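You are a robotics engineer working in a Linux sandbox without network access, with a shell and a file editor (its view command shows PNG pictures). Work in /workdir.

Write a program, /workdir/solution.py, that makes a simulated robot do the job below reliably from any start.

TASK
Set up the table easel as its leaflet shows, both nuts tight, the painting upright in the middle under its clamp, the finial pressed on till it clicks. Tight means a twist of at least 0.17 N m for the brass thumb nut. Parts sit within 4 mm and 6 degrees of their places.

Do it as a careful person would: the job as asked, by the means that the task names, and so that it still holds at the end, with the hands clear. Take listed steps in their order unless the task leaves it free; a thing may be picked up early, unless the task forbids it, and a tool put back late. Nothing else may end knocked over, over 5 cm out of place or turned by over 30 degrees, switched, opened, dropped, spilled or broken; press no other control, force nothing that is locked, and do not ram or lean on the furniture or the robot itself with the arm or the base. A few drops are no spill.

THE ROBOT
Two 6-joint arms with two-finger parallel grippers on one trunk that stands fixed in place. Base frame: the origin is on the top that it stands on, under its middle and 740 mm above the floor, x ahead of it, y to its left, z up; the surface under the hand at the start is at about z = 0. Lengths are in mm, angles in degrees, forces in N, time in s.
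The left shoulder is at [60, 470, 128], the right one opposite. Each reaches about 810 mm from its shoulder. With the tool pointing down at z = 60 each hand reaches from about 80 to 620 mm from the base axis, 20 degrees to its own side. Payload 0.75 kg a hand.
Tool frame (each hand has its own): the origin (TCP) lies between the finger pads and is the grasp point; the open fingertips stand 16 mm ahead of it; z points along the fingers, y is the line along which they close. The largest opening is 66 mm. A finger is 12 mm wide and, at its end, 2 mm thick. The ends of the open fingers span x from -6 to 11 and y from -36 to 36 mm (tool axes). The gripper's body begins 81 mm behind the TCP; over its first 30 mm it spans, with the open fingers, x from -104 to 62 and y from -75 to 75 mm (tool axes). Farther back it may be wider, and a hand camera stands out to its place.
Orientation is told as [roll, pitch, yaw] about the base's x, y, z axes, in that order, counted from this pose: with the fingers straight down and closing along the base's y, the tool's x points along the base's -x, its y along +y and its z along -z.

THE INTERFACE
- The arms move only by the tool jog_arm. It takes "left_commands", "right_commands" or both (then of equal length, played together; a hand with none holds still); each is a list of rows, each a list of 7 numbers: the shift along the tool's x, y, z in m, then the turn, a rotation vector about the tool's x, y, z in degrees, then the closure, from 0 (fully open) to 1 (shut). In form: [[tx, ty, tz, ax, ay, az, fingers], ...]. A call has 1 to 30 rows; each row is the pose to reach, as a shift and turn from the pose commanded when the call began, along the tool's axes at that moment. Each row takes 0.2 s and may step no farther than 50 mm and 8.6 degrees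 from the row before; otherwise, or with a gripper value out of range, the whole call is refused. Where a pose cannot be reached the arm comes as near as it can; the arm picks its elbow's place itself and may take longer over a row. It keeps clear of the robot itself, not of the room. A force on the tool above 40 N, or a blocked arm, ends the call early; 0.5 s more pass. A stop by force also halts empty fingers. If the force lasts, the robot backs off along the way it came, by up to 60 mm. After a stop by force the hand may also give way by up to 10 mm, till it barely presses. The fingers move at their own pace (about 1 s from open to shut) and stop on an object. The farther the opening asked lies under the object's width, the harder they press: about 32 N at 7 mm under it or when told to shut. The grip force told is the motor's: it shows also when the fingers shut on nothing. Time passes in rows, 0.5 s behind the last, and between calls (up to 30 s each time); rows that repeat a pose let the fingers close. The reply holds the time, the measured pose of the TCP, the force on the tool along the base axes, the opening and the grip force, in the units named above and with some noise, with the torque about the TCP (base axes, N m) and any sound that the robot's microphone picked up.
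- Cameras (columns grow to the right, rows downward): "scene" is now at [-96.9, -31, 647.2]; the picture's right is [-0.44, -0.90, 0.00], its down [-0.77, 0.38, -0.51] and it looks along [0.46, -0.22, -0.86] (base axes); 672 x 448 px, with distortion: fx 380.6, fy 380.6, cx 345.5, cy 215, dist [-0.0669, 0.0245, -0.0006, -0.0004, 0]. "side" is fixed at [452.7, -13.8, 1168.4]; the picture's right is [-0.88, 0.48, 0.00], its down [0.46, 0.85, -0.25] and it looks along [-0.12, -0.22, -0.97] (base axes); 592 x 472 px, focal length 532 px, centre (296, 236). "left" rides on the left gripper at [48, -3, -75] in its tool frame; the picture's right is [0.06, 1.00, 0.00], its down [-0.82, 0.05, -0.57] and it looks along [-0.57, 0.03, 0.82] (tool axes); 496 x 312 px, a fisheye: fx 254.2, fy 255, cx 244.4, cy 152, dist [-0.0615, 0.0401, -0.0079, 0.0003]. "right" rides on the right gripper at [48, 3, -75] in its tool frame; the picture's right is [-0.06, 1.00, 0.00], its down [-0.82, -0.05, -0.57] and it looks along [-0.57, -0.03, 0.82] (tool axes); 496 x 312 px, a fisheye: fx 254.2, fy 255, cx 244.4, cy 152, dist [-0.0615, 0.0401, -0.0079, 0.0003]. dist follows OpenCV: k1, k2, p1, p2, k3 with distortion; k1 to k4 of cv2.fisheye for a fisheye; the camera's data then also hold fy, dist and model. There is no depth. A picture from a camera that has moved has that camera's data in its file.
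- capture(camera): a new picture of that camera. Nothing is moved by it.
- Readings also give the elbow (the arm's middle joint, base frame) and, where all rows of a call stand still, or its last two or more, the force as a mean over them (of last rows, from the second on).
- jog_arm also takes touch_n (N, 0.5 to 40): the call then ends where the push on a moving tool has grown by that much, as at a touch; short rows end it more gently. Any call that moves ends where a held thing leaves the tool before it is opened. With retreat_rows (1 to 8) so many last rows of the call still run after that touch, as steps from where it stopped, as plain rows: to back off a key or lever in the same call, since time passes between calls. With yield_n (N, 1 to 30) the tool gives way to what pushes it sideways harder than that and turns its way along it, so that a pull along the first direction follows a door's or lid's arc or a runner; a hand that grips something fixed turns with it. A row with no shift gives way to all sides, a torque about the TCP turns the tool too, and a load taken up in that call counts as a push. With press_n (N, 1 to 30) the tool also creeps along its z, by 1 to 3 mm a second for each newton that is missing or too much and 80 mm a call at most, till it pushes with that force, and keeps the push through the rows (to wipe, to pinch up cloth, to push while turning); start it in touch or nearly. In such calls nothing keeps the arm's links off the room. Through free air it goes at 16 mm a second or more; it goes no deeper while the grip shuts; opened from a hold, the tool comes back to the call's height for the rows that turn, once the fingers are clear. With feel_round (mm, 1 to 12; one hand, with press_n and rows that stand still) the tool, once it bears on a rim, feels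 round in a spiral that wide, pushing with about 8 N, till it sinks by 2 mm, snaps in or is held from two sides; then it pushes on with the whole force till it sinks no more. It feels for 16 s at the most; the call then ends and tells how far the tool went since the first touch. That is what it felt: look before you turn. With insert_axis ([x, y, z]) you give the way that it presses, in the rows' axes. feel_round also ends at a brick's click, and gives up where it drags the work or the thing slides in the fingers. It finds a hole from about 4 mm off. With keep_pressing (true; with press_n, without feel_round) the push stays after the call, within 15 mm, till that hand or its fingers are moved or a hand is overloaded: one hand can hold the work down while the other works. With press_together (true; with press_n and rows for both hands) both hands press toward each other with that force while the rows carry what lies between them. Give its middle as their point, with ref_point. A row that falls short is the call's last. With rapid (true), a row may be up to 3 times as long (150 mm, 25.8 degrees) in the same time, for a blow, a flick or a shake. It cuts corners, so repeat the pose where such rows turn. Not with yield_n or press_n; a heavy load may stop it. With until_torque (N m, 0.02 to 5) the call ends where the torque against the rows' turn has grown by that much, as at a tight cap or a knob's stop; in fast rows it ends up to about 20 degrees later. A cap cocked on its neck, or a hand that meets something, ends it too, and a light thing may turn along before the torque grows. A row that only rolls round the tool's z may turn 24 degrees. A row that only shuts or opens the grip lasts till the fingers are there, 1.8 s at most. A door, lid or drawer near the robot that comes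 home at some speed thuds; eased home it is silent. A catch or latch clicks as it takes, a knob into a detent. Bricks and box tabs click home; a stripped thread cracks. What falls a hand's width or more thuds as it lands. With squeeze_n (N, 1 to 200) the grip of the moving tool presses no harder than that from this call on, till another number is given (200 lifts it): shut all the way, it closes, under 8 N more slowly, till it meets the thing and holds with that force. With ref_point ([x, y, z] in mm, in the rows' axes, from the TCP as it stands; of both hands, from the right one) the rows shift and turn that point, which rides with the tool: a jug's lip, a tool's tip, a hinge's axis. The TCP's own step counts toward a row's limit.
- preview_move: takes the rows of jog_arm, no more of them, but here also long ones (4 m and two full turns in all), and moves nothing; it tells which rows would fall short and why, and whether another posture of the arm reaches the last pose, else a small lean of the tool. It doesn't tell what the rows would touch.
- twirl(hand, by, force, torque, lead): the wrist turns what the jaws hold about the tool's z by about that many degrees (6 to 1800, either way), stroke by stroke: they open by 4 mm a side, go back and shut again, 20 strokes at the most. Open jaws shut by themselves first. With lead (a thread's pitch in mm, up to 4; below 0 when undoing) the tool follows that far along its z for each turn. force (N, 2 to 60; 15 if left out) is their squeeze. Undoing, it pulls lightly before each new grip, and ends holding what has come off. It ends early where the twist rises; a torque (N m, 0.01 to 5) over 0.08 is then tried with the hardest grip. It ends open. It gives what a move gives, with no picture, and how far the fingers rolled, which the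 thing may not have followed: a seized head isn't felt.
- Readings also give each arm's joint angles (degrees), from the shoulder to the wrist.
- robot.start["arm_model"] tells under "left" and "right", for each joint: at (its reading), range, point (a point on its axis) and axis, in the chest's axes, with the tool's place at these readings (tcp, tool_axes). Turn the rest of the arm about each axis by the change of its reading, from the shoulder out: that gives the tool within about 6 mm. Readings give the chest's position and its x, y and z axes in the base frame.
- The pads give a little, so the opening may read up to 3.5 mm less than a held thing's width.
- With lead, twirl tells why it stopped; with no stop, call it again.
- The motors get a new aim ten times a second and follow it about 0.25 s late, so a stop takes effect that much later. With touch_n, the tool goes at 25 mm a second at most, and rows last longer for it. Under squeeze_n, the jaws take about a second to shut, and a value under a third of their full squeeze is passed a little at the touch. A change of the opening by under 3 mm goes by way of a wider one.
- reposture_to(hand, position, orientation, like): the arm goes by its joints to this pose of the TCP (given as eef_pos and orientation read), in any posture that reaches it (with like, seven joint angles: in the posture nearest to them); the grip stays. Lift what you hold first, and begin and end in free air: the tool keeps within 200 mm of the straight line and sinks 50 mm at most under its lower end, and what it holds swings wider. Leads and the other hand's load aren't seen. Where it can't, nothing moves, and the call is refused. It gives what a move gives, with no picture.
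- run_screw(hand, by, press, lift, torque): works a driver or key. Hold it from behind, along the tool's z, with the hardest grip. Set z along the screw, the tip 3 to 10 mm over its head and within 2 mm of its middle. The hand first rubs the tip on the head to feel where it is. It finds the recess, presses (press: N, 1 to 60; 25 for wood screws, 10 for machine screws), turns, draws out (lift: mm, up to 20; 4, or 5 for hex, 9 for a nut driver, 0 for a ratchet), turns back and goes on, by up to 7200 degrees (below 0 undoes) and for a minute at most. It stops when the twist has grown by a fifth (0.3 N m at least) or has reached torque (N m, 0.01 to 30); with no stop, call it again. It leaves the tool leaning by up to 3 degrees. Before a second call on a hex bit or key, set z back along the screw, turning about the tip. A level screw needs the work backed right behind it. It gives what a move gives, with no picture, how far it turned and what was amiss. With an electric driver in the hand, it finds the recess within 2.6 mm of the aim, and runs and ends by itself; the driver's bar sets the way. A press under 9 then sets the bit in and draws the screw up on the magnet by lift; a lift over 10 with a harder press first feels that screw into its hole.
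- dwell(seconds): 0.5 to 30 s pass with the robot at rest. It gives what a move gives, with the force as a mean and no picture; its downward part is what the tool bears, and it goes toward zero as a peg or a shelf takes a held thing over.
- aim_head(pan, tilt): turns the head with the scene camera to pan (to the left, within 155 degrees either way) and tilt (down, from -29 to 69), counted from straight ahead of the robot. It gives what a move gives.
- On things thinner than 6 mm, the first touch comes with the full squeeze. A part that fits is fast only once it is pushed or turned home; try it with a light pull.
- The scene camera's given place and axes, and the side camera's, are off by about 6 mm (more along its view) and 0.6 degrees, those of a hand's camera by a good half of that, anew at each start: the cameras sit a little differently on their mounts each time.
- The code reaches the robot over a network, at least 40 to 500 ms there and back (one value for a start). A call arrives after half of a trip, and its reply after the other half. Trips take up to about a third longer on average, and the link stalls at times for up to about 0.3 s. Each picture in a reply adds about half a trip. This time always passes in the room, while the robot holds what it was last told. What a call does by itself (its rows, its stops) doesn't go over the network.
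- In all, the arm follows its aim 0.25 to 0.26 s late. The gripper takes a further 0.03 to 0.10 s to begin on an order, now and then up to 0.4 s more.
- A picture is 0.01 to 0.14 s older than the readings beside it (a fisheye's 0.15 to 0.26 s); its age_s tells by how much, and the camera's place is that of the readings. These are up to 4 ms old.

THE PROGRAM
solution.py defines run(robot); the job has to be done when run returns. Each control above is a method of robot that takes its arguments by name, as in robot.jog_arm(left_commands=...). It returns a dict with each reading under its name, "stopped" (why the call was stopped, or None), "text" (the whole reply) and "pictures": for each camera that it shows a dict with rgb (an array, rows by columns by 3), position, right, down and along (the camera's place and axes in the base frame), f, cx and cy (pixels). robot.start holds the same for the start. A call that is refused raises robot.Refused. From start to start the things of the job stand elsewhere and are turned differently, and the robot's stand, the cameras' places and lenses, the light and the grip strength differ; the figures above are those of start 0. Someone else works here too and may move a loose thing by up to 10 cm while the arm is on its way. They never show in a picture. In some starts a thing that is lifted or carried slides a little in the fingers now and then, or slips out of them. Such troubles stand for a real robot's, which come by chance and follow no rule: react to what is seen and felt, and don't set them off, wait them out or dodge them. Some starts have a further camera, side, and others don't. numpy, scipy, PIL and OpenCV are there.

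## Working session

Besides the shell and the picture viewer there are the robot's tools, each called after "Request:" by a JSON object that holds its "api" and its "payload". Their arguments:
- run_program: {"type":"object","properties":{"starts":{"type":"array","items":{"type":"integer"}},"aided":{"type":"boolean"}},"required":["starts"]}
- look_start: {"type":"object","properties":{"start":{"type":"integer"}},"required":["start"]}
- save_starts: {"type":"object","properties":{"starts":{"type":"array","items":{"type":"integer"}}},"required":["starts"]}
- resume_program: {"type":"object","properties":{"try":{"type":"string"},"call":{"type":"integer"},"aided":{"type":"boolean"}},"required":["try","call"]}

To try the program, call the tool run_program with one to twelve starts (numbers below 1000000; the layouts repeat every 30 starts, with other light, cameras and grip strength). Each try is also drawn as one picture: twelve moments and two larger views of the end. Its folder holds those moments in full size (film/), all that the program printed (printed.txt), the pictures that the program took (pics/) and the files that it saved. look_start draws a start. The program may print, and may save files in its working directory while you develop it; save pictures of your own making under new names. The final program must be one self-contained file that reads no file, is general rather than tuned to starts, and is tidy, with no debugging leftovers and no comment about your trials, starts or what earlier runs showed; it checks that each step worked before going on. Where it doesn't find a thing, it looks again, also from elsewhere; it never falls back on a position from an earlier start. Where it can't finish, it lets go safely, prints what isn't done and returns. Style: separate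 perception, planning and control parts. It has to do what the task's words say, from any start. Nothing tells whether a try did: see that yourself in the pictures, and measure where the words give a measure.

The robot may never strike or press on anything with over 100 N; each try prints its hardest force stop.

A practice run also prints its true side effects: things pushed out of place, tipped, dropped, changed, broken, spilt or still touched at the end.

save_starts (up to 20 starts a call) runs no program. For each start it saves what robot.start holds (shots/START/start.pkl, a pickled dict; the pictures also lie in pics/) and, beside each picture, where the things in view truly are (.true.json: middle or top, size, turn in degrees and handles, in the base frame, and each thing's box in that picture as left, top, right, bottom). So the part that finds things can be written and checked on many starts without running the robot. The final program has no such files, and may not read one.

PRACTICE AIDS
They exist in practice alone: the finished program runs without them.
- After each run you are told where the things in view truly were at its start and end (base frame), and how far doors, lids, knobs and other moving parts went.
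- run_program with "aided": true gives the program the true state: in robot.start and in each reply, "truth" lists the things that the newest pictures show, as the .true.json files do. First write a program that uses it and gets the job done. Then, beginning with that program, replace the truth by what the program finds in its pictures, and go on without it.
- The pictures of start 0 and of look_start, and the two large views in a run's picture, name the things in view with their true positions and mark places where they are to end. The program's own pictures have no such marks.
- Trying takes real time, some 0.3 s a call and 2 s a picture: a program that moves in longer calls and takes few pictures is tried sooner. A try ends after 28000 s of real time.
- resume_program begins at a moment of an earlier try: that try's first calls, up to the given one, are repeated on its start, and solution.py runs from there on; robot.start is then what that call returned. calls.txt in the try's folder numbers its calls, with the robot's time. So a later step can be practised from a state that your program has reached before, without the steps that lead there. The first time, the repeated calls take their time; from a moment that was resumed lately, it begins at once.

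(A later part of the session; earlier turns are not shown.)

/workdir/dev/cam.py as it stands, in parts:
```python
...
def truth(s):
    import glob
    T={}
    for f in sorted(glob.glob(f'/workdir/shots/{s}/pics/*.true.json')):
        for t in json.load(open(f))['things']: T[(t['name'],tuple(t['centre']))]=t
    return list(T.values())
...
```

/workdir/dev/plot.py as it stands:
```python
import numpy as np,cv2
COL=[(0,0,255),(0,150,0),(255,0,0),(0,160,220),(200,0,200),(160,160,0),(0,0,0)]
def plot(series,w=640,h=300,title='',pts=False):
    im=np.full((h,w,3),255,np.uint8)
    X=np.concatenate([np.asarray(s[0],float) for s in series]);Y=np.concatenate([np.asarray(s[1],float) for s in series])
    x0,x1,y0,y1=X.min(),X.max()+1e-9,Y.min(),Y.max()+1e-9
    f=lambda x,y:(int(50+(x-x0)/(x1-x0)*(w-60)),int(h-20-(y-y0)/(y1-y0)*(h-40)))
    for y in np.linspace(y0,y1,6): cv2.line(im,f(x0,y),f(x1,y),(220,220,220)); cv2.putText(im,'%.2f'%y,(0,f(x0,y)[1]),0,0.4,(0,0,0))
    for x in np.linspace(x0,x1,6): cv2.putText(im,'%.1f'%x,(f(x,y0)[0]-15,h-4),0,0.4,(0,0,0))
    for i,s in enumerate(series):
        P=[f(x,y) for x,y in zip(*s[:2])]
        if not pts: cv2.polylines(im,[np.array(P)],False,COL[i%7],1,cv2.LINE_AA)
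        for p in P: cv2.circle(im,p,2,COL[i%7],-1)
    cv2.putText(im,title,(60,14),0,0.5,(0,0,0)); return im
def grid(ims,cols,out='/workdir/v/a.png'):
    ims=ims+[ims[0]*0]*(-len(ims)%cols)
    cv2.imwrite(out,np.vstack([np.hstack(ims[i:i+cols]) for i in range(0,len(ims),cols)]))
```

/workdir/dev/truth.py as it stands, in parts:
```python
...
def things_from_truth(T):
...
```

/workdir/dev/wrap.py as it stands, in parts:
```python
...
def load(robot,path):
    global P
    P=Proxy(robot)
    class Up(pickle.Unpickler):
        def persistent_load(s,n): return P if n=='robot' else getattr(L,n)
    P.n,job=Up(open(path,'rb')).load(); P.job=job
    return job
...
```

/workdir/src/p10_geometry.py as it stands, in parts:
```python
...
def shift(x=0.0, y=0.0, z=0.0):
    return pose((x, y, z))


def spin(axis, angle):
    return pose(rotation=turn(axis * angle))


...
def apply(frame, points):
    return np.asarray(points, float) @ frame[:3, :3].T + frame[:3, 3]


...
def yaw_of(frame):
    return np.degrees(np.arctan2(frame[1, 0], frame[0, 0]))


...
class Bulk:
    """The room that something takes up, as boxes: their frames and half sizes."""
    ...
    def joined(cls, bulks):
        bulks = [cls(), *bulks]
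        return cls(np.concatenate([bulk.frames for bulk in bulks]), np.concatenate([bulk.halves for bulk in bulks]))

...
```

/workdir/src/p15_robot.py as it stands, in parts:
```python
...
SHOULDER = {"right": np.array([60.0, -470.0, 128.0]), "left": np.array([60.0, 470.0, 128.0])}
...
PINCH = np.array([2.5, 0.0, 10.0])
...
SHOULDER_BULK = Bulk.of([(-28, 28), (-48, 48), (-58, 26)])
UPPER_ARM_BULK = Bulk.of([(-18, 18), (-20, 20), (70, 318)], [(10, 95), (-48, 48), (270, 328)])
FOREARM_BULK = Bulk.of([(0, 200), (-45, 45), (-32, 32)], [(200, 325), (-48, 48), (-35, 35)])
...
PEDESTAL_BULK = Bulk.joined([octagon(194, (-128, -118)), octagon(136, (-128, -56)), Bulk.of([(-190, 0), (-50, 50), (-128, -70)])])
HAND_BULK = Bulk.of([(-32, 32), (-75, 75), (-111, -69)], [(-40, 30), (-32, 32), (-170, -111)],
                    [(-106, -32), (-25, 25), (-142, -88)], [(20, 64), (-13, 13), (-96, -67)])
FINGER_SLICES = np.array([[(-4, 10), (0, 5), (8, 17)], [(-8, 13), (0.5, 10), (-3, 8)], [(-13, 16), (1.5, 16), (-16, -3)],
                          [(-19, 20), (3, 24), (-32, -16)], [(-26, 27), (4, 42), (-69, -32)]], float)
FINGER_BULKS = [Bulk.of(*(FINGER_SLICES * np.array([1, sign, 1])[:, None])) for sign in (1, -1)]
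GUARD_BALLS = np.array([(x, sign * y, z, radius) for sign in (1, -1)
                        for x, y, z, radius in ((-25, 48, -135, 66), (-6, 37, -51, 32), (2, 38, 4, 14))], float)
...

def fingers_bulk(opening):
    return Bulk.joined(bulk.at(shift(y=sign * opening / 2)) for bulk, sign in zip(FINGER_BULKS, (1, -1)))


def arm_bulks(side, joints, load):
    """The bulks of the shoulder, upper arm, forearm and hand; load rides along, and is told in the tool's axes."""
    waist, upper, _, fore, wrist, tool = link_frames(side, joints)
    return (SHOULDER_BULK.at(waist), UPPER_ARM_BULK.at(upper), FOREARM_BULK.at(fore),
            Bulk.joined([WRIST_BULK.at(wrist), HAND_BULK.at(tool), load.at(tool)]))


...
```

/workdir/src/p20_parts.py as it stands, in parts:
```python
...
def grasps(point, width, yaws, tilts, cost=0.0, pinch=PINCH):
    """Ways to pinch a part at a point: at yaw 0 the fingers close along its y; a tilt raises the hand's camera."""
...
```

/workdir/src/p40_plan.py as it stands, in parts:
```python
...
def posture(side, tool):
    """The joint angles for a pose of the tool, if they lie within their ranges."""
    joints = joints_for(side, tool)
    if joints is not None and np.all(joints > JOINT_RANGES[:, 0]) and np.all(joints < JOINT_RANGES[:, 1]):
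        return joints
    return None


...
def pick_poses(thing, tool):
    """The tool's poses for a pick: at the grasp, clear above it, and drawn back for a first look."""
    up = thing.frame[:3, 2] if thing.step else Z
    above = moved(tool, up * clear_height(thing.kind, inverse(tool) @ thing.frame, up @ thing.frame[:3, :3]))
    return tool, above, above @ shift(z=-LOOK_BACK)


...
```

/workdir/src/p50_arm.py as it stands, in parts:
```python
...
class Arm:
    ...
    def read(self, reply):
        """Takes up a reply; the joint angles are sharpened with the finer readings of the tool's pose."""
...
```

```bash
cd /workdir && python3 -c "
import pickle, numpy as np
d=pickle.load(open('runs/041_start1/guard.pkl','rb'))
import collections
T=collections.defaultdict(dict)
for r in d: T[(r[1],r[2],r[3])][r[0]]=r[4]
for k,v in T.items(): print(k,[round(x) for x in v.values()])
print(set(r[6][:200] for r in d))
"; ls runs/*/guard*.pkl; cat dev/t_ped.py | head -40
```

```text
(-30, 0, 15) [165, 160, 158, 164]
(-30, 15, 15) [150, 147, 141, 150]
(-30, 28, 15) [141, 135, 134, 140]
(-30, 40, 15) [138, 130, 129, 135]
(-12, 0, 15) [150, 144, 141, 147]
(-12, 15, 15) [135, 129, 126, 132]
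(-12, 28, 15) [126, 123, 120, 124]
(-12, 40, 15) [122, 117, 117, 123]
(0, 0, 15) [140, 138, 134, 140]
(0, 15, 15) [126, 124, 122, 124]
(0, 28, 15) [120, 117, 116, 118]
(0, 40, 15) [116, 112, 112, 116]
(12, 0, 15) [140, 148, 146, 135]
(12, 15, 15) [124, 134, 129, 117]
(12, 28, 15) [116, 124, 123, 111]
(12, 40, 15) [112, 122, 122, 108]
(30, 0, 15) [156, 164, 162, 148]
(30, 15, 15) [142, 150, 147, 135]
(30, 28, 15) [132, 138, 138, 124]
(30, 40, 15) [126, 136, 135, 123]
(-60, 0, 15) [182, 172, 182, 178]
(-60, -28, 15) [186, 186, 186, 186]
(-90, 0, 15) [176, 174, 177, 174]
(-90, -28, 15) [174, 186, 183, 171]
(90, 0, 15) [177, 171, 176, 176]
(90, -28, 15) [186, 178, 176, 186]
(140, 0, 15) [174, 165, 168, 186]
(140, -28, 15) [148, 144, 140, 186]
(-155, 0, 15) [153, 159, 154, 152]
(-155, -28, 15) [124, 135, 130, 117]
(0, 0, 60) [129, 129, 124, 128]
(0, 20, 60) [129, 128, 124, 128]
(0, 0, 100) [124, 123, 117, 122]
(90, 0, 60) [168, 160, 164, 165]
{"right hand would fall short: row 2 (row 2: the arm would meet the robot's body; short by 3.0 mm and 0.0 degrees; no clear posture reaches the last pose from here; it does with the tool turned by [-7.0", "right hand would fall short: row 2 (row 2: the arm would meet the robot's body; short by 6.0 mm and 0.0 degrees; no clear posture reaches the last pose from here; it does with the tool turned by [-15.", "right hand would fall short: row 2 (row 2: the arm would meet the robot's body; short by 15.0 mm and 0.0 degrees; no clear posture reaches the last pose from here; it does with the tool turned by [-13", "right hand would fall short: row 2 (row 2: the arm would meet the robot's body; short by 4.0 mm and 0.0 degrees; no clear posture reaches the last pose from here; it does with the tool turned by [-4.0", "right hand would fall short: row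 2 (row 2: the arm would meet the robot's body; short by 4.0 mm and 0.0 degrees; no clear posture reaches the last pose from here; it does with the tool turned by [15.0", "right hand would fall short: row 2 (row 2: the arm would meet the robot's body; short by 5.0 mm and 0.0 degrees; no clear posture reaches the last pose from here; it does with the tool turned by [-8.0", "right hand would fall short: row 2 (row 2: the arm would meet the robot's body; short by 5.0 mm and 0.0 degrees; no clear posture reaches the last pose from here; it does with the tool turned by [-11.", "right hand would fall short: row 2 (row 2: the arm would meet the robot's body; short by 4.0 mm and 0.0 degrees; no clear posture reaches the last pose from here; it does with the tool turned by [11.0", "right hand would fall short: row 2 (row 2: the arm would meet the robot's body; short by 4.0 mm and 0.0 degrees; no clear posture reaches the last pose from here; it does with the tool turned by [1.0,", "right hand would fall short: row 2 (row 2: the arm would meet the robot's body; short by 4.0 mm and 0.0 degrees; no clear posture reaches the last pose from here; it does with the tool turned by [-10.", "right hand would fall short: row 2 (row 2: the arm would meet the robot's body; short by 6.0 mm and 0.0 degrees; no clear posture reaches the last pose from here; it does with the tool turned by [-12.", "right hand would fall short: row 2 (row 2: the arm would meet the robot's body; short by 3.0 mm and 0.0 degrees; no clear posture reaches the last pose from here; it does with the tool turned by [-4.0", "right hand would fall short: row 2 (row 2: the arm would meet the robot's body; short by 7.0 mm and 0.0 degrees; no clear posture reaches the last pose from here; it does with the tool turned by [-11.",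 "right hand would fall short: row 2 (row 2: the arm would meet the robot's body; short by 3.0 mm and 0.0 degrees; no clear posture reaches the last pose from here; it does with the tool turned by [-8.0", "right hand would fall short: row 2 (row 2: the arm would meet the robot's body; short by 4.0 mm and 0.0 degrees; no clear posture reaches the last pose from here; it does with the tool turned by [-5.0", "right hand would fall short: row 2 (row 2: the arm would meet the robot's body; short by 6.0 mm and 0.0 degrees; no clear posture reaches the last pose from here; it does with the tool turned by [-3.0", "right hand would fall short: row 2 (row 2: the arm would meet the robot's body; short by 6.0 mm and 0.0 degrees; no clear posture reaches the last pose from here; it does with the tool turned by [-13.", "right hand would fall short: row 2 (row 2: the arm would meet the robot's body; short by 6.0 mm and 0.0 degrees; no clear posture reaches the last pose from here; it does with the tool turned by [8.0,", "right hand would fall short: row 2 (row 2: the arm would meet the robot's body; short by 7.0 mm and 0.0 degrees; no clear posture reaches the last pose from here; it does with the tool turned by [-14.", "right hand would fall short: row 2 (row 2: the arm would meet the robot's body; short by 4.0 mm and 0.0 degrees; no clear posture reaches the last pose from here; it does with the tool turned by [4.0,", "right hand would fall short: row 2 (row 2: the arm would meet the robot's body; short by 4.0 mm and 0.0 degrees; no clear posture reaches the last pose from here; it does with the tool turned by [13.0", "right hand would fall short: row 2 (row 2: the arm would meet the robot's body; short by 3.0 mm and 0.0 degrees; no clear posture reaches the last pose from here; it does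 with the tool turned by [-15.", 'right hand would fall short: row 1, 2 (row 1: joint 6 at its end (1 is at the shoulder); short by 49.0 mm and 30.0 degrees; another posture of the arm reaches the last pose)', "right hand would fall short: row 2 (row 2: the arm would meet the robot's body; short by 4.0 mm and 0.0 degrees; no clear posture reaches the last pose from here; it does with the tool turned by [3.0,", "right hand would fall short: row 2 (row 2: the arm would meet the robot's body; short by 3.0 mm and 0.0 degrees; no clear posture reaches the last pose from here; it does with the tool turned by [2.0,", "right hand would fall short: row 2 (row 2: the arm would meet the robot's body; short by 7.0 mm and 0.0 degrees; no clear posture reaches the last pose from here; it does with the tool turned by [-10.", "right hand would fall short: row 2 (row 2: the arm would meet the robot's body; short by 3.0 mm and 0.0 degrees; no clear posture reaches the last pose from here; it does with the tool turned by [-2.0", "right hand would fall short: row 2 (row 2: the arm would meet the robot's body; short by 3.0 mm and 0.0 degrees; no clear posture reaches the last pose from here; it does with the tool turned by [-9.0", "right hand would fall short: row 2 (row 2: the arm would meet the robot's body; short by 6.0 mm and 0.0 degrees; no clear posture reaches the last pose from here; it does with the tool turned by [-14.", "right hand would fall short: row 2 (row 2: the arm would meet the robot's body; short by 4.0 mm and 0.0 degrees; no clear posture reaches the last pose from here; it does with the tool turned by [-8.0", "right hand would fall short: row 2 (row 2: the arm would meet the robot's body; short by 5.0 mm and 0.0 degrees; no clear posture reaches the last pose from here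; it does with the tool turned by [4.0,", "right hand would fall short: row 2 (row 2: the arm would meet the robot's body; short by 4.0 mm and 0.0 degrees; no clear posture reaches the last pose from here; it does with the tool turned by [-7.0", "right hand would fall short: row 2 (row 2: the arm would meet the robot's body; short by 4.0 mm and 0.0 degrees; no clear posture reaches the last pose from here; it does with the tool turned by [-13.", "right hand would fall short: row 2 (row 2: the arm would meet the robot's body; short by 4.0 mm and 0.0 degrees; no clear posture reaches the last pose from here; it does with the tool turned by [-6.0", "right hand would fall short: row 2 (row 2: the arm would meet the robot's body; short by 3.0 mm and 0.0 degrees; no clear posture reaches the last pose from here; it does with the tool turned by [-12.", "right hand would fall short: row 2 (row 2: the arm would meet the robot's body; short by 6.0 mm and 0.0 degrees; no clear posture reaches the last pose from here; it does with the tool turned by [-8.0", "right hand would fall short: row 2 (row 2: the arm would meet the robot's body; short by 4.0 mm and 0.0 degrees; no clear posture reaches the last pose from here; it does with the tool turned by [-11.", "right hand would fall short: row 2 (row 2: the arm would meet the robot's body; short by 22.0 mm and 0.0 degrees; no clear posture reaches the last pose from here; it does with the tool turned by [-11", "right hand would fall short: row 2 (row 2: the arm would meet the robot's body; short by 5.0 mm and 0.0 degrees; no clear posture reaches the last pose from here; it does with the tool turned by [3.0,", "right hand would fall short: row 2 (row 2: the arm would meet the robot's body; short by 4.0 mm and 0.0 degrees; no clear posture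 reaches the last pose from here; it does with the tool turned by [-14.", "right hand would fall short: row 2 (row 2: the arm would meet the robot's body; short by 6.0 mm and 0.0 degrees; no clear posture reaches the last pose from here; it does with the tool turned by [-2.0", "right hand would fall short: row 2 (row 2: the arm would meet the robot's body; short by 15.0 mm and 0.0 degrees; no clear posture reaches the last pose from here; it does with the tool turned by [-9.", "right hand would fall short: row 2 (row 2: the arm would meet the robot's body; short by 17.0 mm and 0.0 degrees; no clear posture reaches the last pose from here; it does with the tool turned by [-3.", "right hand would fall short: row 2 (row 2: the arm would meet the robot's body; short by 5.0 mm and 0.0 degrees; no clear posture reaches the last pose from here; it does with the tool turned by [-15.", "right hand would fall short: row 2 (row 2: the arm would meet the robot's body; short by 5.0 mm and 0.0 degrees; no clear posture reaches the last pose from here; it does with the tool turned by [-12.", "right hand would fall short: row 2 (row 2: the arm would meet the robot's body; short by 4.0 mm and 0.0 degrees; another posture of the arm reaches the last pose)", "right hand would fall short: row 2 (row 2: the arm would meet the robot's body; short by 3.0 mm and 0.0 degrees; no clear posture reaches the last pose from here; it does with the tool turned by [-14.", "right hand would fall short: row 2 (row 2: the arm would meet the robot's body; short by 4.0 mm and 0.0 degrees; no clear posture reaches the last pose from here; it does with the tool turned by [12.0", "right hand would fall short: row 2 (row 2: the arm would meet the robot's body; short by 5.0 mm and 0.0 degrees; no clear posture reaches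 the last pose from here; it does with the tool turned by [-14.", "right hand would fall short: row 2 (row 2: the arm would meet the robot's body; short by 4.0 mm and 0.0 degrees; no clear posture reaches the last pose from here; it does with the tool turned by [-3.0", "right hand would fall short: row 2 (row 2: the arm would meet the robot's body; short by 5.0 mm and 0.0 degrees; no clear posture reaches the last pose from here; it does with the tool turned by [8.0,", "right hand would fall short: row 2 (row 2: the arm would meet the robot's body; short by 4.0 mm and 0.0 degrees; no clear posture reaches the last pose from here; it does with the tool turned by [-9.0", "right hand would fall short: row 2 (row 2: the arm would meet the robot's body; short by 5.0 mm and 0.0 degrees; no clear posture reaches the last pose from here; it does with the tool turned by [1.0,", "right hand would fall short: row 2 (row 2: the arm would meet the robot's body; short by 4.0 mm and 0.0 degrees; no clear posture reaches the last pose from here; it does with the tool turned by [-12.", "right hand would fall short: row 2 (row 2: the arm would meet the robot's body; short by 5.0 mm and 0.0 degrees; no clear posture reaches the last pose from here; it does with the tool turned by [-10.", "right hand would fall short: row 2 (row 2: the arm would meet the robot's body; short by 5.0 mm and 0.0 degrees; no clear posture reaches the last pose from here; it does with the tool turned by [-13.", "right hand would fall short: row 2 (row 2: the arm would meet the robot's body; short by 4.0 mm and 0.0 degrees; no clear posture reaches the last pose from here; it does with the tool turned by [-15.", "right hand would fall short: row 2 (row 2: the arm would meet the robot's body; short by 5.0 mm and 0.0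 degrees; no clear posture reaches the last pose from here; it does with the tool turned by [-4.0", 'right hand would fall short: row 1, 2 (row 1: joint 6 at its end (1 is at the shoulder); short by 57.0 mm and 34.0 degrees; another posture of the arm reaches the last pose)', "right hand would fall short: row 2 (row 2: the arm would meet the robot's body; short by 6.0 mm and 0.0 degrees; no clear posture reaches the last pose from here; it does with the tool turned by [-10.", "right hand would fall short: row 2 (row 2: the arm would meet the robot's body; short by 5.0 mm and 0.0 degrees; no clear posture reaches the last pose from here; it does with the tool turned by [-7.0", "right hand would fall short: row 2 (row 2: the arm would meet the robot's body; short by 3.0 mm and 0.0 degrees; another posture of the arm reaches the last pose)", "right hand would fall short: row 2 (row 2: the arm would meet the robot's body; short by 4.0 mm and 0.0 degrees; no clear posture reaches the last pose from here)"}
runs/041_start1/guard.pkl
import sys; sys.path.insert(0,'/workdir/dev')
from lib import *
ims=[]
for s in (1,19):
    st=C.start(s); v=View(st['pictures']['scene']); q=np.delete(st['right_joint angles'],2)
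    W=inverse(v.pose); fr=link_frames('right',q)
    ims.append(overlay(v,[(Shape([rod(204,(0,10)),rod(130,(10,70))]),W@shift(60,-470,0)),(Shape([bar(50,100,(-58,25))]),W@fr[0])],k=3,box=around(v,W,[90,-470,80],240,200),gamma=0.5))
for s in (10,20):
    st=C.start(s); v=View(st['pictures']['scene']); W=inverse(v.pose)
    ims.append(overlay(v,[(Shape([rod(110,(0,10)),rod(44,(10,400))]),W)],k=3,box=around(v,W,[40,0,0],240,200),gamma=0.5))
grid(ims,2)
```

```bash
cd /workdir && cat > dev/t_guard.py <<'EOF'
import sys; sys.path.insert(0,'/workdir/dev')
from lib import *
d=[r for r in pickle.load(open('runs/041_start1/guard.pkl','rb')) if 'joint 6' not in r[6] and r[4]<185.9]
T=np.array([r[5] for r in d])
def gap(p,n,T,mode):
    balls=np.array([(x,s*y,z,r) for s in (1,-1) for x,y,z,r in p[:4*n].reshape(n,4)])
    c=np.einsum('tij,bj->tbi',T[:,:3,:3],balls[:,:3])+T[:,None,:3,3]-[60,-470,0]
    z=p[4*n:]
    if mode=='cyl': side=np.linalg.norm(c[...,:2]-[z[2],0],axis=2)-z[0]
    elif mode=='box': side=np.linalg.norm(np.maximum(np.abs(c[...,:2]-[z[2],0])-z[3:5],0),axis=2)-z[0]
    elif mode=='oct':
        a=np.radians(np.arange(8)*45+z[3]); side=(c[...,:2]@np.array([np.cos(a),np.sin(a)])).max(axis=2)-z[0]
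    up=c[...,2]-z[1]
    return (np.hypot(np.maximum(side,0),np.maximum(up,0))+np.minimum(np.maximum(side,up),0)-balls[:,3]).min(axis=1)
rng=np.random.default_rng(0)
for mode,z0 in (('cyl',[99,79,0]),('box',[60,79,0,35,35]),('oct',[95,79,0,0]),('oct',[95,79,0,22])):
  for n,b0 in ((2,[-25,48,-135,40,-6,37,-51,32]),(3,[-25,48,-135,40,-6,37,-51,32,2,38,4,14]),(4,[-25,48,-135,40,-6,37,-51,32,2,38,4,14,-70,10,-115,30])):
    best=None
    for k in range(8):
        p0=np.array(b0+z0,float); s=p0+rng.normal(size=len(p0))*6*(k>0)
        r=least_squares(lambda p:np.r_[gap(p,n,T,mode),(p-p0)/40],s,loss='soft_l1',f_scale=2,max_nfev=80)
        if best is None or r.cost<best.cost: best=r
    g=gap(best.x,n,T,mode); print(mode,n,'rms %.1f min %.1f max %.1f'%(g.std(),g.min(),g.max()),best.x.round())
EOF
python3 dev/t_guard.py
```

```text
cyl 2 rms 3.0 min -9.5 max 8.5 [ -64.   50. -257.   78.    5.   37.  -22.  -72.  192.  194.    9.]
cyl 3 rms 3.9 min -9.5 max 8.2 [ -34.   62. -136.   36.   20.   49.  -55.    0.    0.   31.  -22.    7.  117.  115.    9.]
cyl 4 rms 3.7 min -9.7 max 8.9 [ -35.   97. -140.   29.   19.   43.  -55.  -12.    2.   33.  -17.  -10.  -75.   23. -129.   17.  129.  127.   10.]
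box 2 rms 3.9 min -16.0 max 9.1 [ -34.   63. -139.   33.    3.   40.  -35.   15.   82.  120.    0.   35.   24.]
box 3 rms 3.2 min -11.7 max 6.9 [ -29.   59. -144.   40.  -22.   53.  -39.    5.   13.   46.  -34.   16.   72.  119.    1.   35.   26.]
box 4 rms 1.8 min -5.2 max 7.4 [ -36.   68. -144.   38.   18.   50.  -55.   -6.    2.   37.  -18.   -3.  -66.    7. -124.   18.   90.  121.    0.   36.   26.]
oct 2 rms 3.3 min -13.0 max 6.6 [ -48.   96. -192.    5.    9.   39.  -21.  -81.  203.  202.    0.   -3.]
oct 3 rms 3.9 min -14.6 max 7.2 [ -42.   96. -167.   18.   21.   46.  -58.  -45.    9.   38.  -19.  -45.  166.  164.    0.   -2.]
oct 4 rms 4.1 min -14.8 max 7.4 [ -36.   88. -147.   37.   20.   46.  -55.  -10.    3.   37.  -17.   -8.  -67.   11. -128.   19.  132.  125.   -6.   -2.]
oct 2 rms 3.2 min -9.8 max 9.0 [ -56.  120. -222.   27.    6.   39.  -23.  -88.  211.  211.    0.   20.]
oct 3 rms 3.3 min -10.1 max 9.0 [ -49.   94. -197.   27.   -0.   33.  -71.  -54.    8.   38.  -20.  -65.  186.  185.    1.   19.]
oct 4 rms 4.0 min -10.5 max 9.1 [ -36.   83. -147.   39.   16.   45.  -57.   -7.    3.   37.  -18.   -6.  -67.  -13. -122.   14.  129.  124.    4.   19.]
```

```bash
cd /workdir && cat dev/truth.py dev/why.py; python3 - <<'EOF'
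import sys; sys.path.insert(0,'/workdir/dev')
from lib import *
from truth import things_from_truth
for s in range(30):
    th=things_from_truth(C.truth(s)); red=[t for t in th if t.kind is RED_BRUSH]
    for t in th:
        if t.kind.grasps and t.kind not in (RED_BRUSH,BLUE_BRUSH):
            v=t.frame[:2,3]-(60,-470)
            if np.hypot(*v)<175: print(s,t.kind.name,t.frame[:2,3].round(),'R %.0f b %.0f'%(np.hypot(*v),np.degrees(np.arctan2(v[1],v[0]))),'red',red and (red[0].frame[:2,3]-t.frame[:2,3]).round())
EOF
```

```text
from lib import *
NAMES={'easel base':BASE,'easel post':POST,'square collar':COLLAR,'canvas ledge':LEDGE,'head rail':RAIL,'easel mast':MAST,'tulip painting':PAINTING,'canvas clamp':CLAMP,'water dipper':DIPPER,'short round brush':RED_BRUSH,'brass thumb nut':NUT,'wooden finial':FINIAL}
def things_from_truth(T):
    out=[]
    for t in T:
        if t['name'] not in NAMES: continue
        k=NAMES[t['name']]; fr=lying(t['centre'][0],t['centre'][1],t['yaw'],t['foot_top_z'][0])
        if not any(o.kind is k and np.linalg.norm(o.frame[:3,3]-fr[:3,3])<5 for o in out): out.append(Thing(k,fr))
    m=[t for t in out if t.kind is MAST]
    if m:
        rack=m[0].frame@shift(0,-99.3,-6); out.append(Thing(RACK,rack))
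        for t in out:
            if t.kind is RED_BRUSH and apply(inverse(rack),t.frame[:3,3])[1]>-83: t.kind=BLUE_BRUSH
    for t in [t for t in out if t.kind is PAINTING]: out.append(Thing(STAND,t.frame@shift(z=-8)))
    return out
import sys; sys.path.insert(0,'/workdir/dev')
from lib import *
def why(th,things,fixtures,side='right',top=6,grasps=None):
    out=[]
    named=[(t.kind.name,t.bulk) for t in things if t is not th]+[('fix%d'%i,Bulk(fixtures.frames[i:i+1],fixtures.halves[i:i+1])) for i in range(len(fixtures.frames))]
    for g in grasps or th.kind.grasps:
        for like in th.kind.turns:
            tool=th.frame@like@g.tool
            if tool[2,2]>-.2: continue
            worst=(99,'')
            for k,t in enumerate(pick_poses(th,tool)):
                q=posture(side,t)
                if q is None: worst=(-99,'reach%d %s'%(k,None if joints_for(side,t) is None else joints_for(side,t).round())); break
                sh,up,fo,ha=arm_bulks(side,q,Bulk()); fi=fingers_bulk(opening_for(g.width,PICK_PLAY)).at(t)
                c=[(b.gap(o)+e,'%s-%s@%d'%(n,m,k)) for n,b,e in(('upper',up,0),('fore',fo,0),('hand',ha,0),('fingers',fi,2.5)) for m,o in named]+[(guard_gap(side,t)/2+3,'guard@%d'%k),(ha.gap(Bulk.joined([sh,up])),'self@%d'%k),(ha.lowest(),'table'),(fi.lowest()+2.5,'ftable')]
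                worst=min(worst,min(c))
            out.append((worst[0],'tilt %d yaw %d w %d: %.1f %s'%(np.degrees(np.arctan2(g.tool[2,0],-g.tool[2,2])),yaw_of(tool),g.width,*worst)))
    for _,o in sorted(out,reverse=True)[:top]: print('  ',side,o)
if __name__=='__main__':
    import wrap as W
    class R: start={}
    job=W.load(R,f'/workdir/runs/{sys.argv[1]}/ck_{sys.argv[2]}.pkl'); st=STEPS[int(sys.argv[2])]
    for th in job.room.things:
        if th.kind is st.kind and th.step is None:
            print(th.frame[:3,3].round(),round(yaw_of(th.frame)))
            for side in SIDES: why(th,job.room.things,job.room.fixtures,side)
0 nut [ 217. -507.] R 161 b -13 red [-8. 89.]
1 nut [ 175. -471.] R 115 b -0 red [66. 51.]
2 nut [ 216. -469.] R 156 b 0 red [27. 69.]
3 nut [ 188. -509.] R 134 b -17 red [17. 95.]
4 nut [ 148. -346.] R 152 b 55 red [ 82. -65.]
5 nut [ 181. -477.] R 121 b -3 red [46. 70.]
5 nut [ 232. -492.] R 173 b -7 red [-5. 85.]
6 nut [ 181. -491.] R 123 b -10 red [68. 71.]
7 nut [ 190. -507.] R 135 b -16 red [  3. 105.]
8 nut [ 188. -493.] R 130 b -10 red [48. 85.]
9 nut [ 182. -501.] R 126 b -14 red [ -1. 112.]
11 nut [ 201. -486.] R 142 b -6 red [27. 67.]
12 nut [ 148. -364.] R 138 b 50 red [ 66. -37.]
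12 nut [ 218. -474.] R 158 b -1 red [-4. 73.]
13 nut [ 176. -465.] R 116 b 2 red [-14. 130.]
15 nut [ 206. -523.] R 155 b -20 red [ -7. 115.]
16 nut [ 186. -451.] R 127 b 9 red [-13. 102.]
17 nut [ 185. -431.] R 131 b 17 red [-60.  69.]
18 nut [ 189. -489.] R 130 b -8 red [18. 78.]
19 nut [ 135. -360.] R 133 b 56 red [119. -55.]
19 nut [ 176. -445.] R 119 b 12 red [78. 30.]
20 nut [ 124. -350.] R 136 b 62 red [105. -57.]
21 nut [ 196. -483.] R 137 b -5 red [34. 86.]
22 nut [ 196. -395.] R 155 b 29 red [ 70. -23.]
23 nut [ 209. -477.] R 149 b -3 red [-65. 123.]
24 nut [ 189. -461.] R 129 b 4 red [-62. 104.]
25 nut [ 191. -474.] R 131 b -2 red [72. 91.]
26 nut [ 194. -373.] R 165 b 36 red [ 68. -19.]
26 nut [ 171. -421.] R 121 b 24 red [91. 29.]
27 nut [ 201. -526.] R 152 b -22 red [ 16. 108.]
29 nut [ 216. -434.] R 160 b 13 red [-66.  69.]
```

```bash
cd /workdir && cp -r src src_bak_0300 && python3 - <<'EOF'
import re
p='src/p15_robot.py'; s=open(p).read()
s=s.replace("[(10, 95), (-48, 48), (270, 328)])","[(4, 101), (-54, 54), (264, 334)])")
s=s.replace("""HAND_BULK = Bulk.of([(-32, 32), (-75, 75), (-111, -69)], [(-40, 30), (-32, 32), (-170, -111)],
                    [(-106, -32), (-25, 25), (-142, -88)], [(20, 64), (-13, 13), (-96, -67)])""",
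"""HAND_BULK = Bulk.of([(-32, 32), (-45, 45), (-111, -78)], [(-22, 22), (-75, 75), (-111, -78)], [(-40, 30), (-32, 32), (-170, -111)],
                    [(-106, -32), (-25, 25), (-142, -88)], [(20, 64), (-13, 13), (-96, -67)])""")
s=s.replace("[(-26, 27), (4, 42), (-69, -32)]]","[(-26, 27), (4, 42), (-80, -32)]]")
a=s.index("GUARD_BALLS ="); b=s.index("def fingers_bulk")
s=s[:a]+'''GUARD_BALLS = np.array([(x, sign * y, z, radius) for sign in (1, -1) for x, y, z, radius in
                        ((-36, 68, -144, 38), (18, 50, -55, -6), (2, 37, -18, -3), (-66, 7, -124, 18))], float)


def guard_gap(side, tool):
    """About how far the hand, as it is read, is from the zone round its pedestal that the robot keeps it out of."""
    centres = apply(tool, GUARD_BALLS[:, :3])
    beside = np.linalg.norm(np.maximum(np.abs(centres[:, :2] - SHOULDER[side][:2]) - (36, 26), 0), axis=1) - 90
    over = centres[:, 2] - 121
    outside = np.hypot(np.maximum(beside, 0), np.maximum(over, 0))
    return np.min(outside + np.minimum(np.maximum(beside, over), 0) - GUARD_BALLS[:, 3])


'''+s[b:]
open(p,'w').write(s)
EOF
cat > dev/t_nut.py <<'EOF'
import sys; sys.path.insert(0,'/workdir/dev')
from lib import *
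from truth import things_from_truth
d=[r for r in pickle.load(open('runs/041_start1/guard.pkl','rb')) if 'joint 6' not in r[6] and r[4]<185.9]
g=np.array([guard_gap('right',r[5]) for r in d]); print(g.mean(),g.std())
for s in (1,5,19,26,13,6,9,16,24):
    things=things_from_truth(C.truth(s)); nut=min((t for t in things if t.kind is NUT),key=lambda t:np.hypot(*(t.frame[:2,3]-(60,-470))))
    for nored in (0,1):
        obs=Bulk.joined([FIXTURES]+[t.bulk for t in things if t is not nut and t.kind not in (POST,COLLAR,LEDGE,RAIL) and not(nored and t.kind is RED_BRUSH)])
        out=[]
        for roll in (0,-12,12):
          best=(-99,)
          for off,tilt,yaw in itertools.product((0,3,6),(0,15,22,28,34,40,48,-15,-28,-40),range(0,360,10)):
            gr=grasps((0,0,10),23.5,[0],[tilt],pinch=PINCH*Z+X*off*np.sign(tilt+.1))[0]
            tool=nut.frame@spin(Z,yaw)@shift(z=10)@spin(X,roll)@shift(z=-10)@gr.tool
            gg=guard_gap('right',tool)
            if gg<best[0]: continue
            w=99
            for t in pick_poses(nut,tool)[:2]:
                q=posture('right',t)
                if q is None: w=-99; break
                sh,up,fo,ha=arm_bulks('right',q,fingers_bulk(41))
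                w=min(w,guard_gap('right',t),Bulk.joined([up,fo,ha]).gap(obs),ha.gap(Bulk.joined([sh,up])))
            best=max(best,(round(w,1),off,tilt,round(yaw_of(tool)),round(gg)))
          out.append(best)
        print(s,'nored' if nored else '     ',*[tuple(map(float,o)) for o in out])
EOF
python3 dev/t_nut.py
```

```text
0.39843169897773667 1.8830762893564648
1       (2.7, 6.0, 15.0, 179.0, 3.0) (2.5, 6.0, -15.0, 2.0, 2.0) (1.2, 6.0, 15.0, -178.0, 1.0)
1 nored (6.4, 6.0, 22.0, 179.0, 6.0) (10.9, 6.0, -28.0, 5.0, 13.0) (9.3, 6.0, 28.0, -175.0, 9.0)
5       (1.6, 6.0, 28.0, 157.0, 2.0) (11.8, 6.0, -28.0, -7.0, 12.0) (9.9, 3.0, 22.0, -178.0, 10.0)
5 nored (5.7, 6.0, 22.0, 167.0, 6.0) (11.8, 6.0, -28.0, -7.0, 12.0) (9.9, 3.0, 22.0, -178.0, 10.0)
19       (-2.2, 6.0, -15.0, -6.0, 4.0) (3.7, 6.0, -15.0, 17.0, 6.0) (5.5, 6.0, 15.0, -173.0, 6.0)
19 nored (4.0, 6.0, -15.0, -6.0, 4.0) (13.9, 6.0, -28.0, 10.0, 16.0) (10.1, 6.0, -15.0, 1.0, 10.0)
26       (4.9, 6.0, -15.0, 3.0, 5.0) (4.9, 6.0, 22.0, -152.0, 5.0) (4.7, 0.0, -15.0, 20.0, 7.0)
26 nored (6.2, 6.0, 28.0, -147.0, 6.0) (8.6, 0.0, -28.0, 29.0, 9.0) (5.6, 0.0, -28.0, 27.0, 6.0)
13       (11.8, 6.0, 34.0, -180.0, 12.0) (16.0, 6.0, -40.0, 10.0, 18.0) (13.7, 3.0, -40.0, -10.0, 15.0)
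13 nored (11.8, 6.0, 34.0, -180.0, 12.0) (16.0, 6.0, -40.0, 10.0, 18.0) (13.7, 3.0, -40.0, -10.0, 15.0)
6       (7.3, 6.0, 28.0, 159.0, 7.0) (13.5, 6.0, -15.0, 2.0, 14.0) (11.4, 6.0, 22.0, 174.0, 12.0)
6 nored (10.3, 6.0, 22.0, 179.0, 13.0) (14.3, 3.0, -28.0, 5.0, 16.0) (12.7, 6.0, 22.0, -176.0, 13.0)
9       (17.1, 6.0, 22.0, 172.0, 17.0) (19.2, 3.0, -28.0, -2.0, 20.0) (17.7, 6.0, -40.0, -28.0, 21.0)
9 nored (17.1, 6.0, 22.0, 172.0, 17.0) (19.2, 3.0, -28.0, -2.0, 20.0) (17.7, 6.0, -40.0, -28.0, 21.0)
16       (13.7, 6.0, 22.0, 180.0, 17.0) (20.9, 6.0, -28.0, 16.0, 21.0) (17.2, 6.0, 22.0, -175.0, 17.0)
16 nored (13.7, 6.0, 22.0, 180.0, 17.0) (20.9, 6.0, -28.0, 16.0, 21.0) (17.2, 6.0, 22.0, -175.0, 17.0)
24       (15.4, 6.0, 15.0, 180.0, 15.0) (21.9, 6.0, -28.0, 16.0, 22.0) (22.9, 6.0, 28.0, -174.0, 23.0)
24 nored (15.4, 6.0, 15.0, 180.0, 15.0) (21.9, 6.0, -28.0, 16.0, 22.0) (22.9, 6.0, 28.0, -174.0, 23.0)
```

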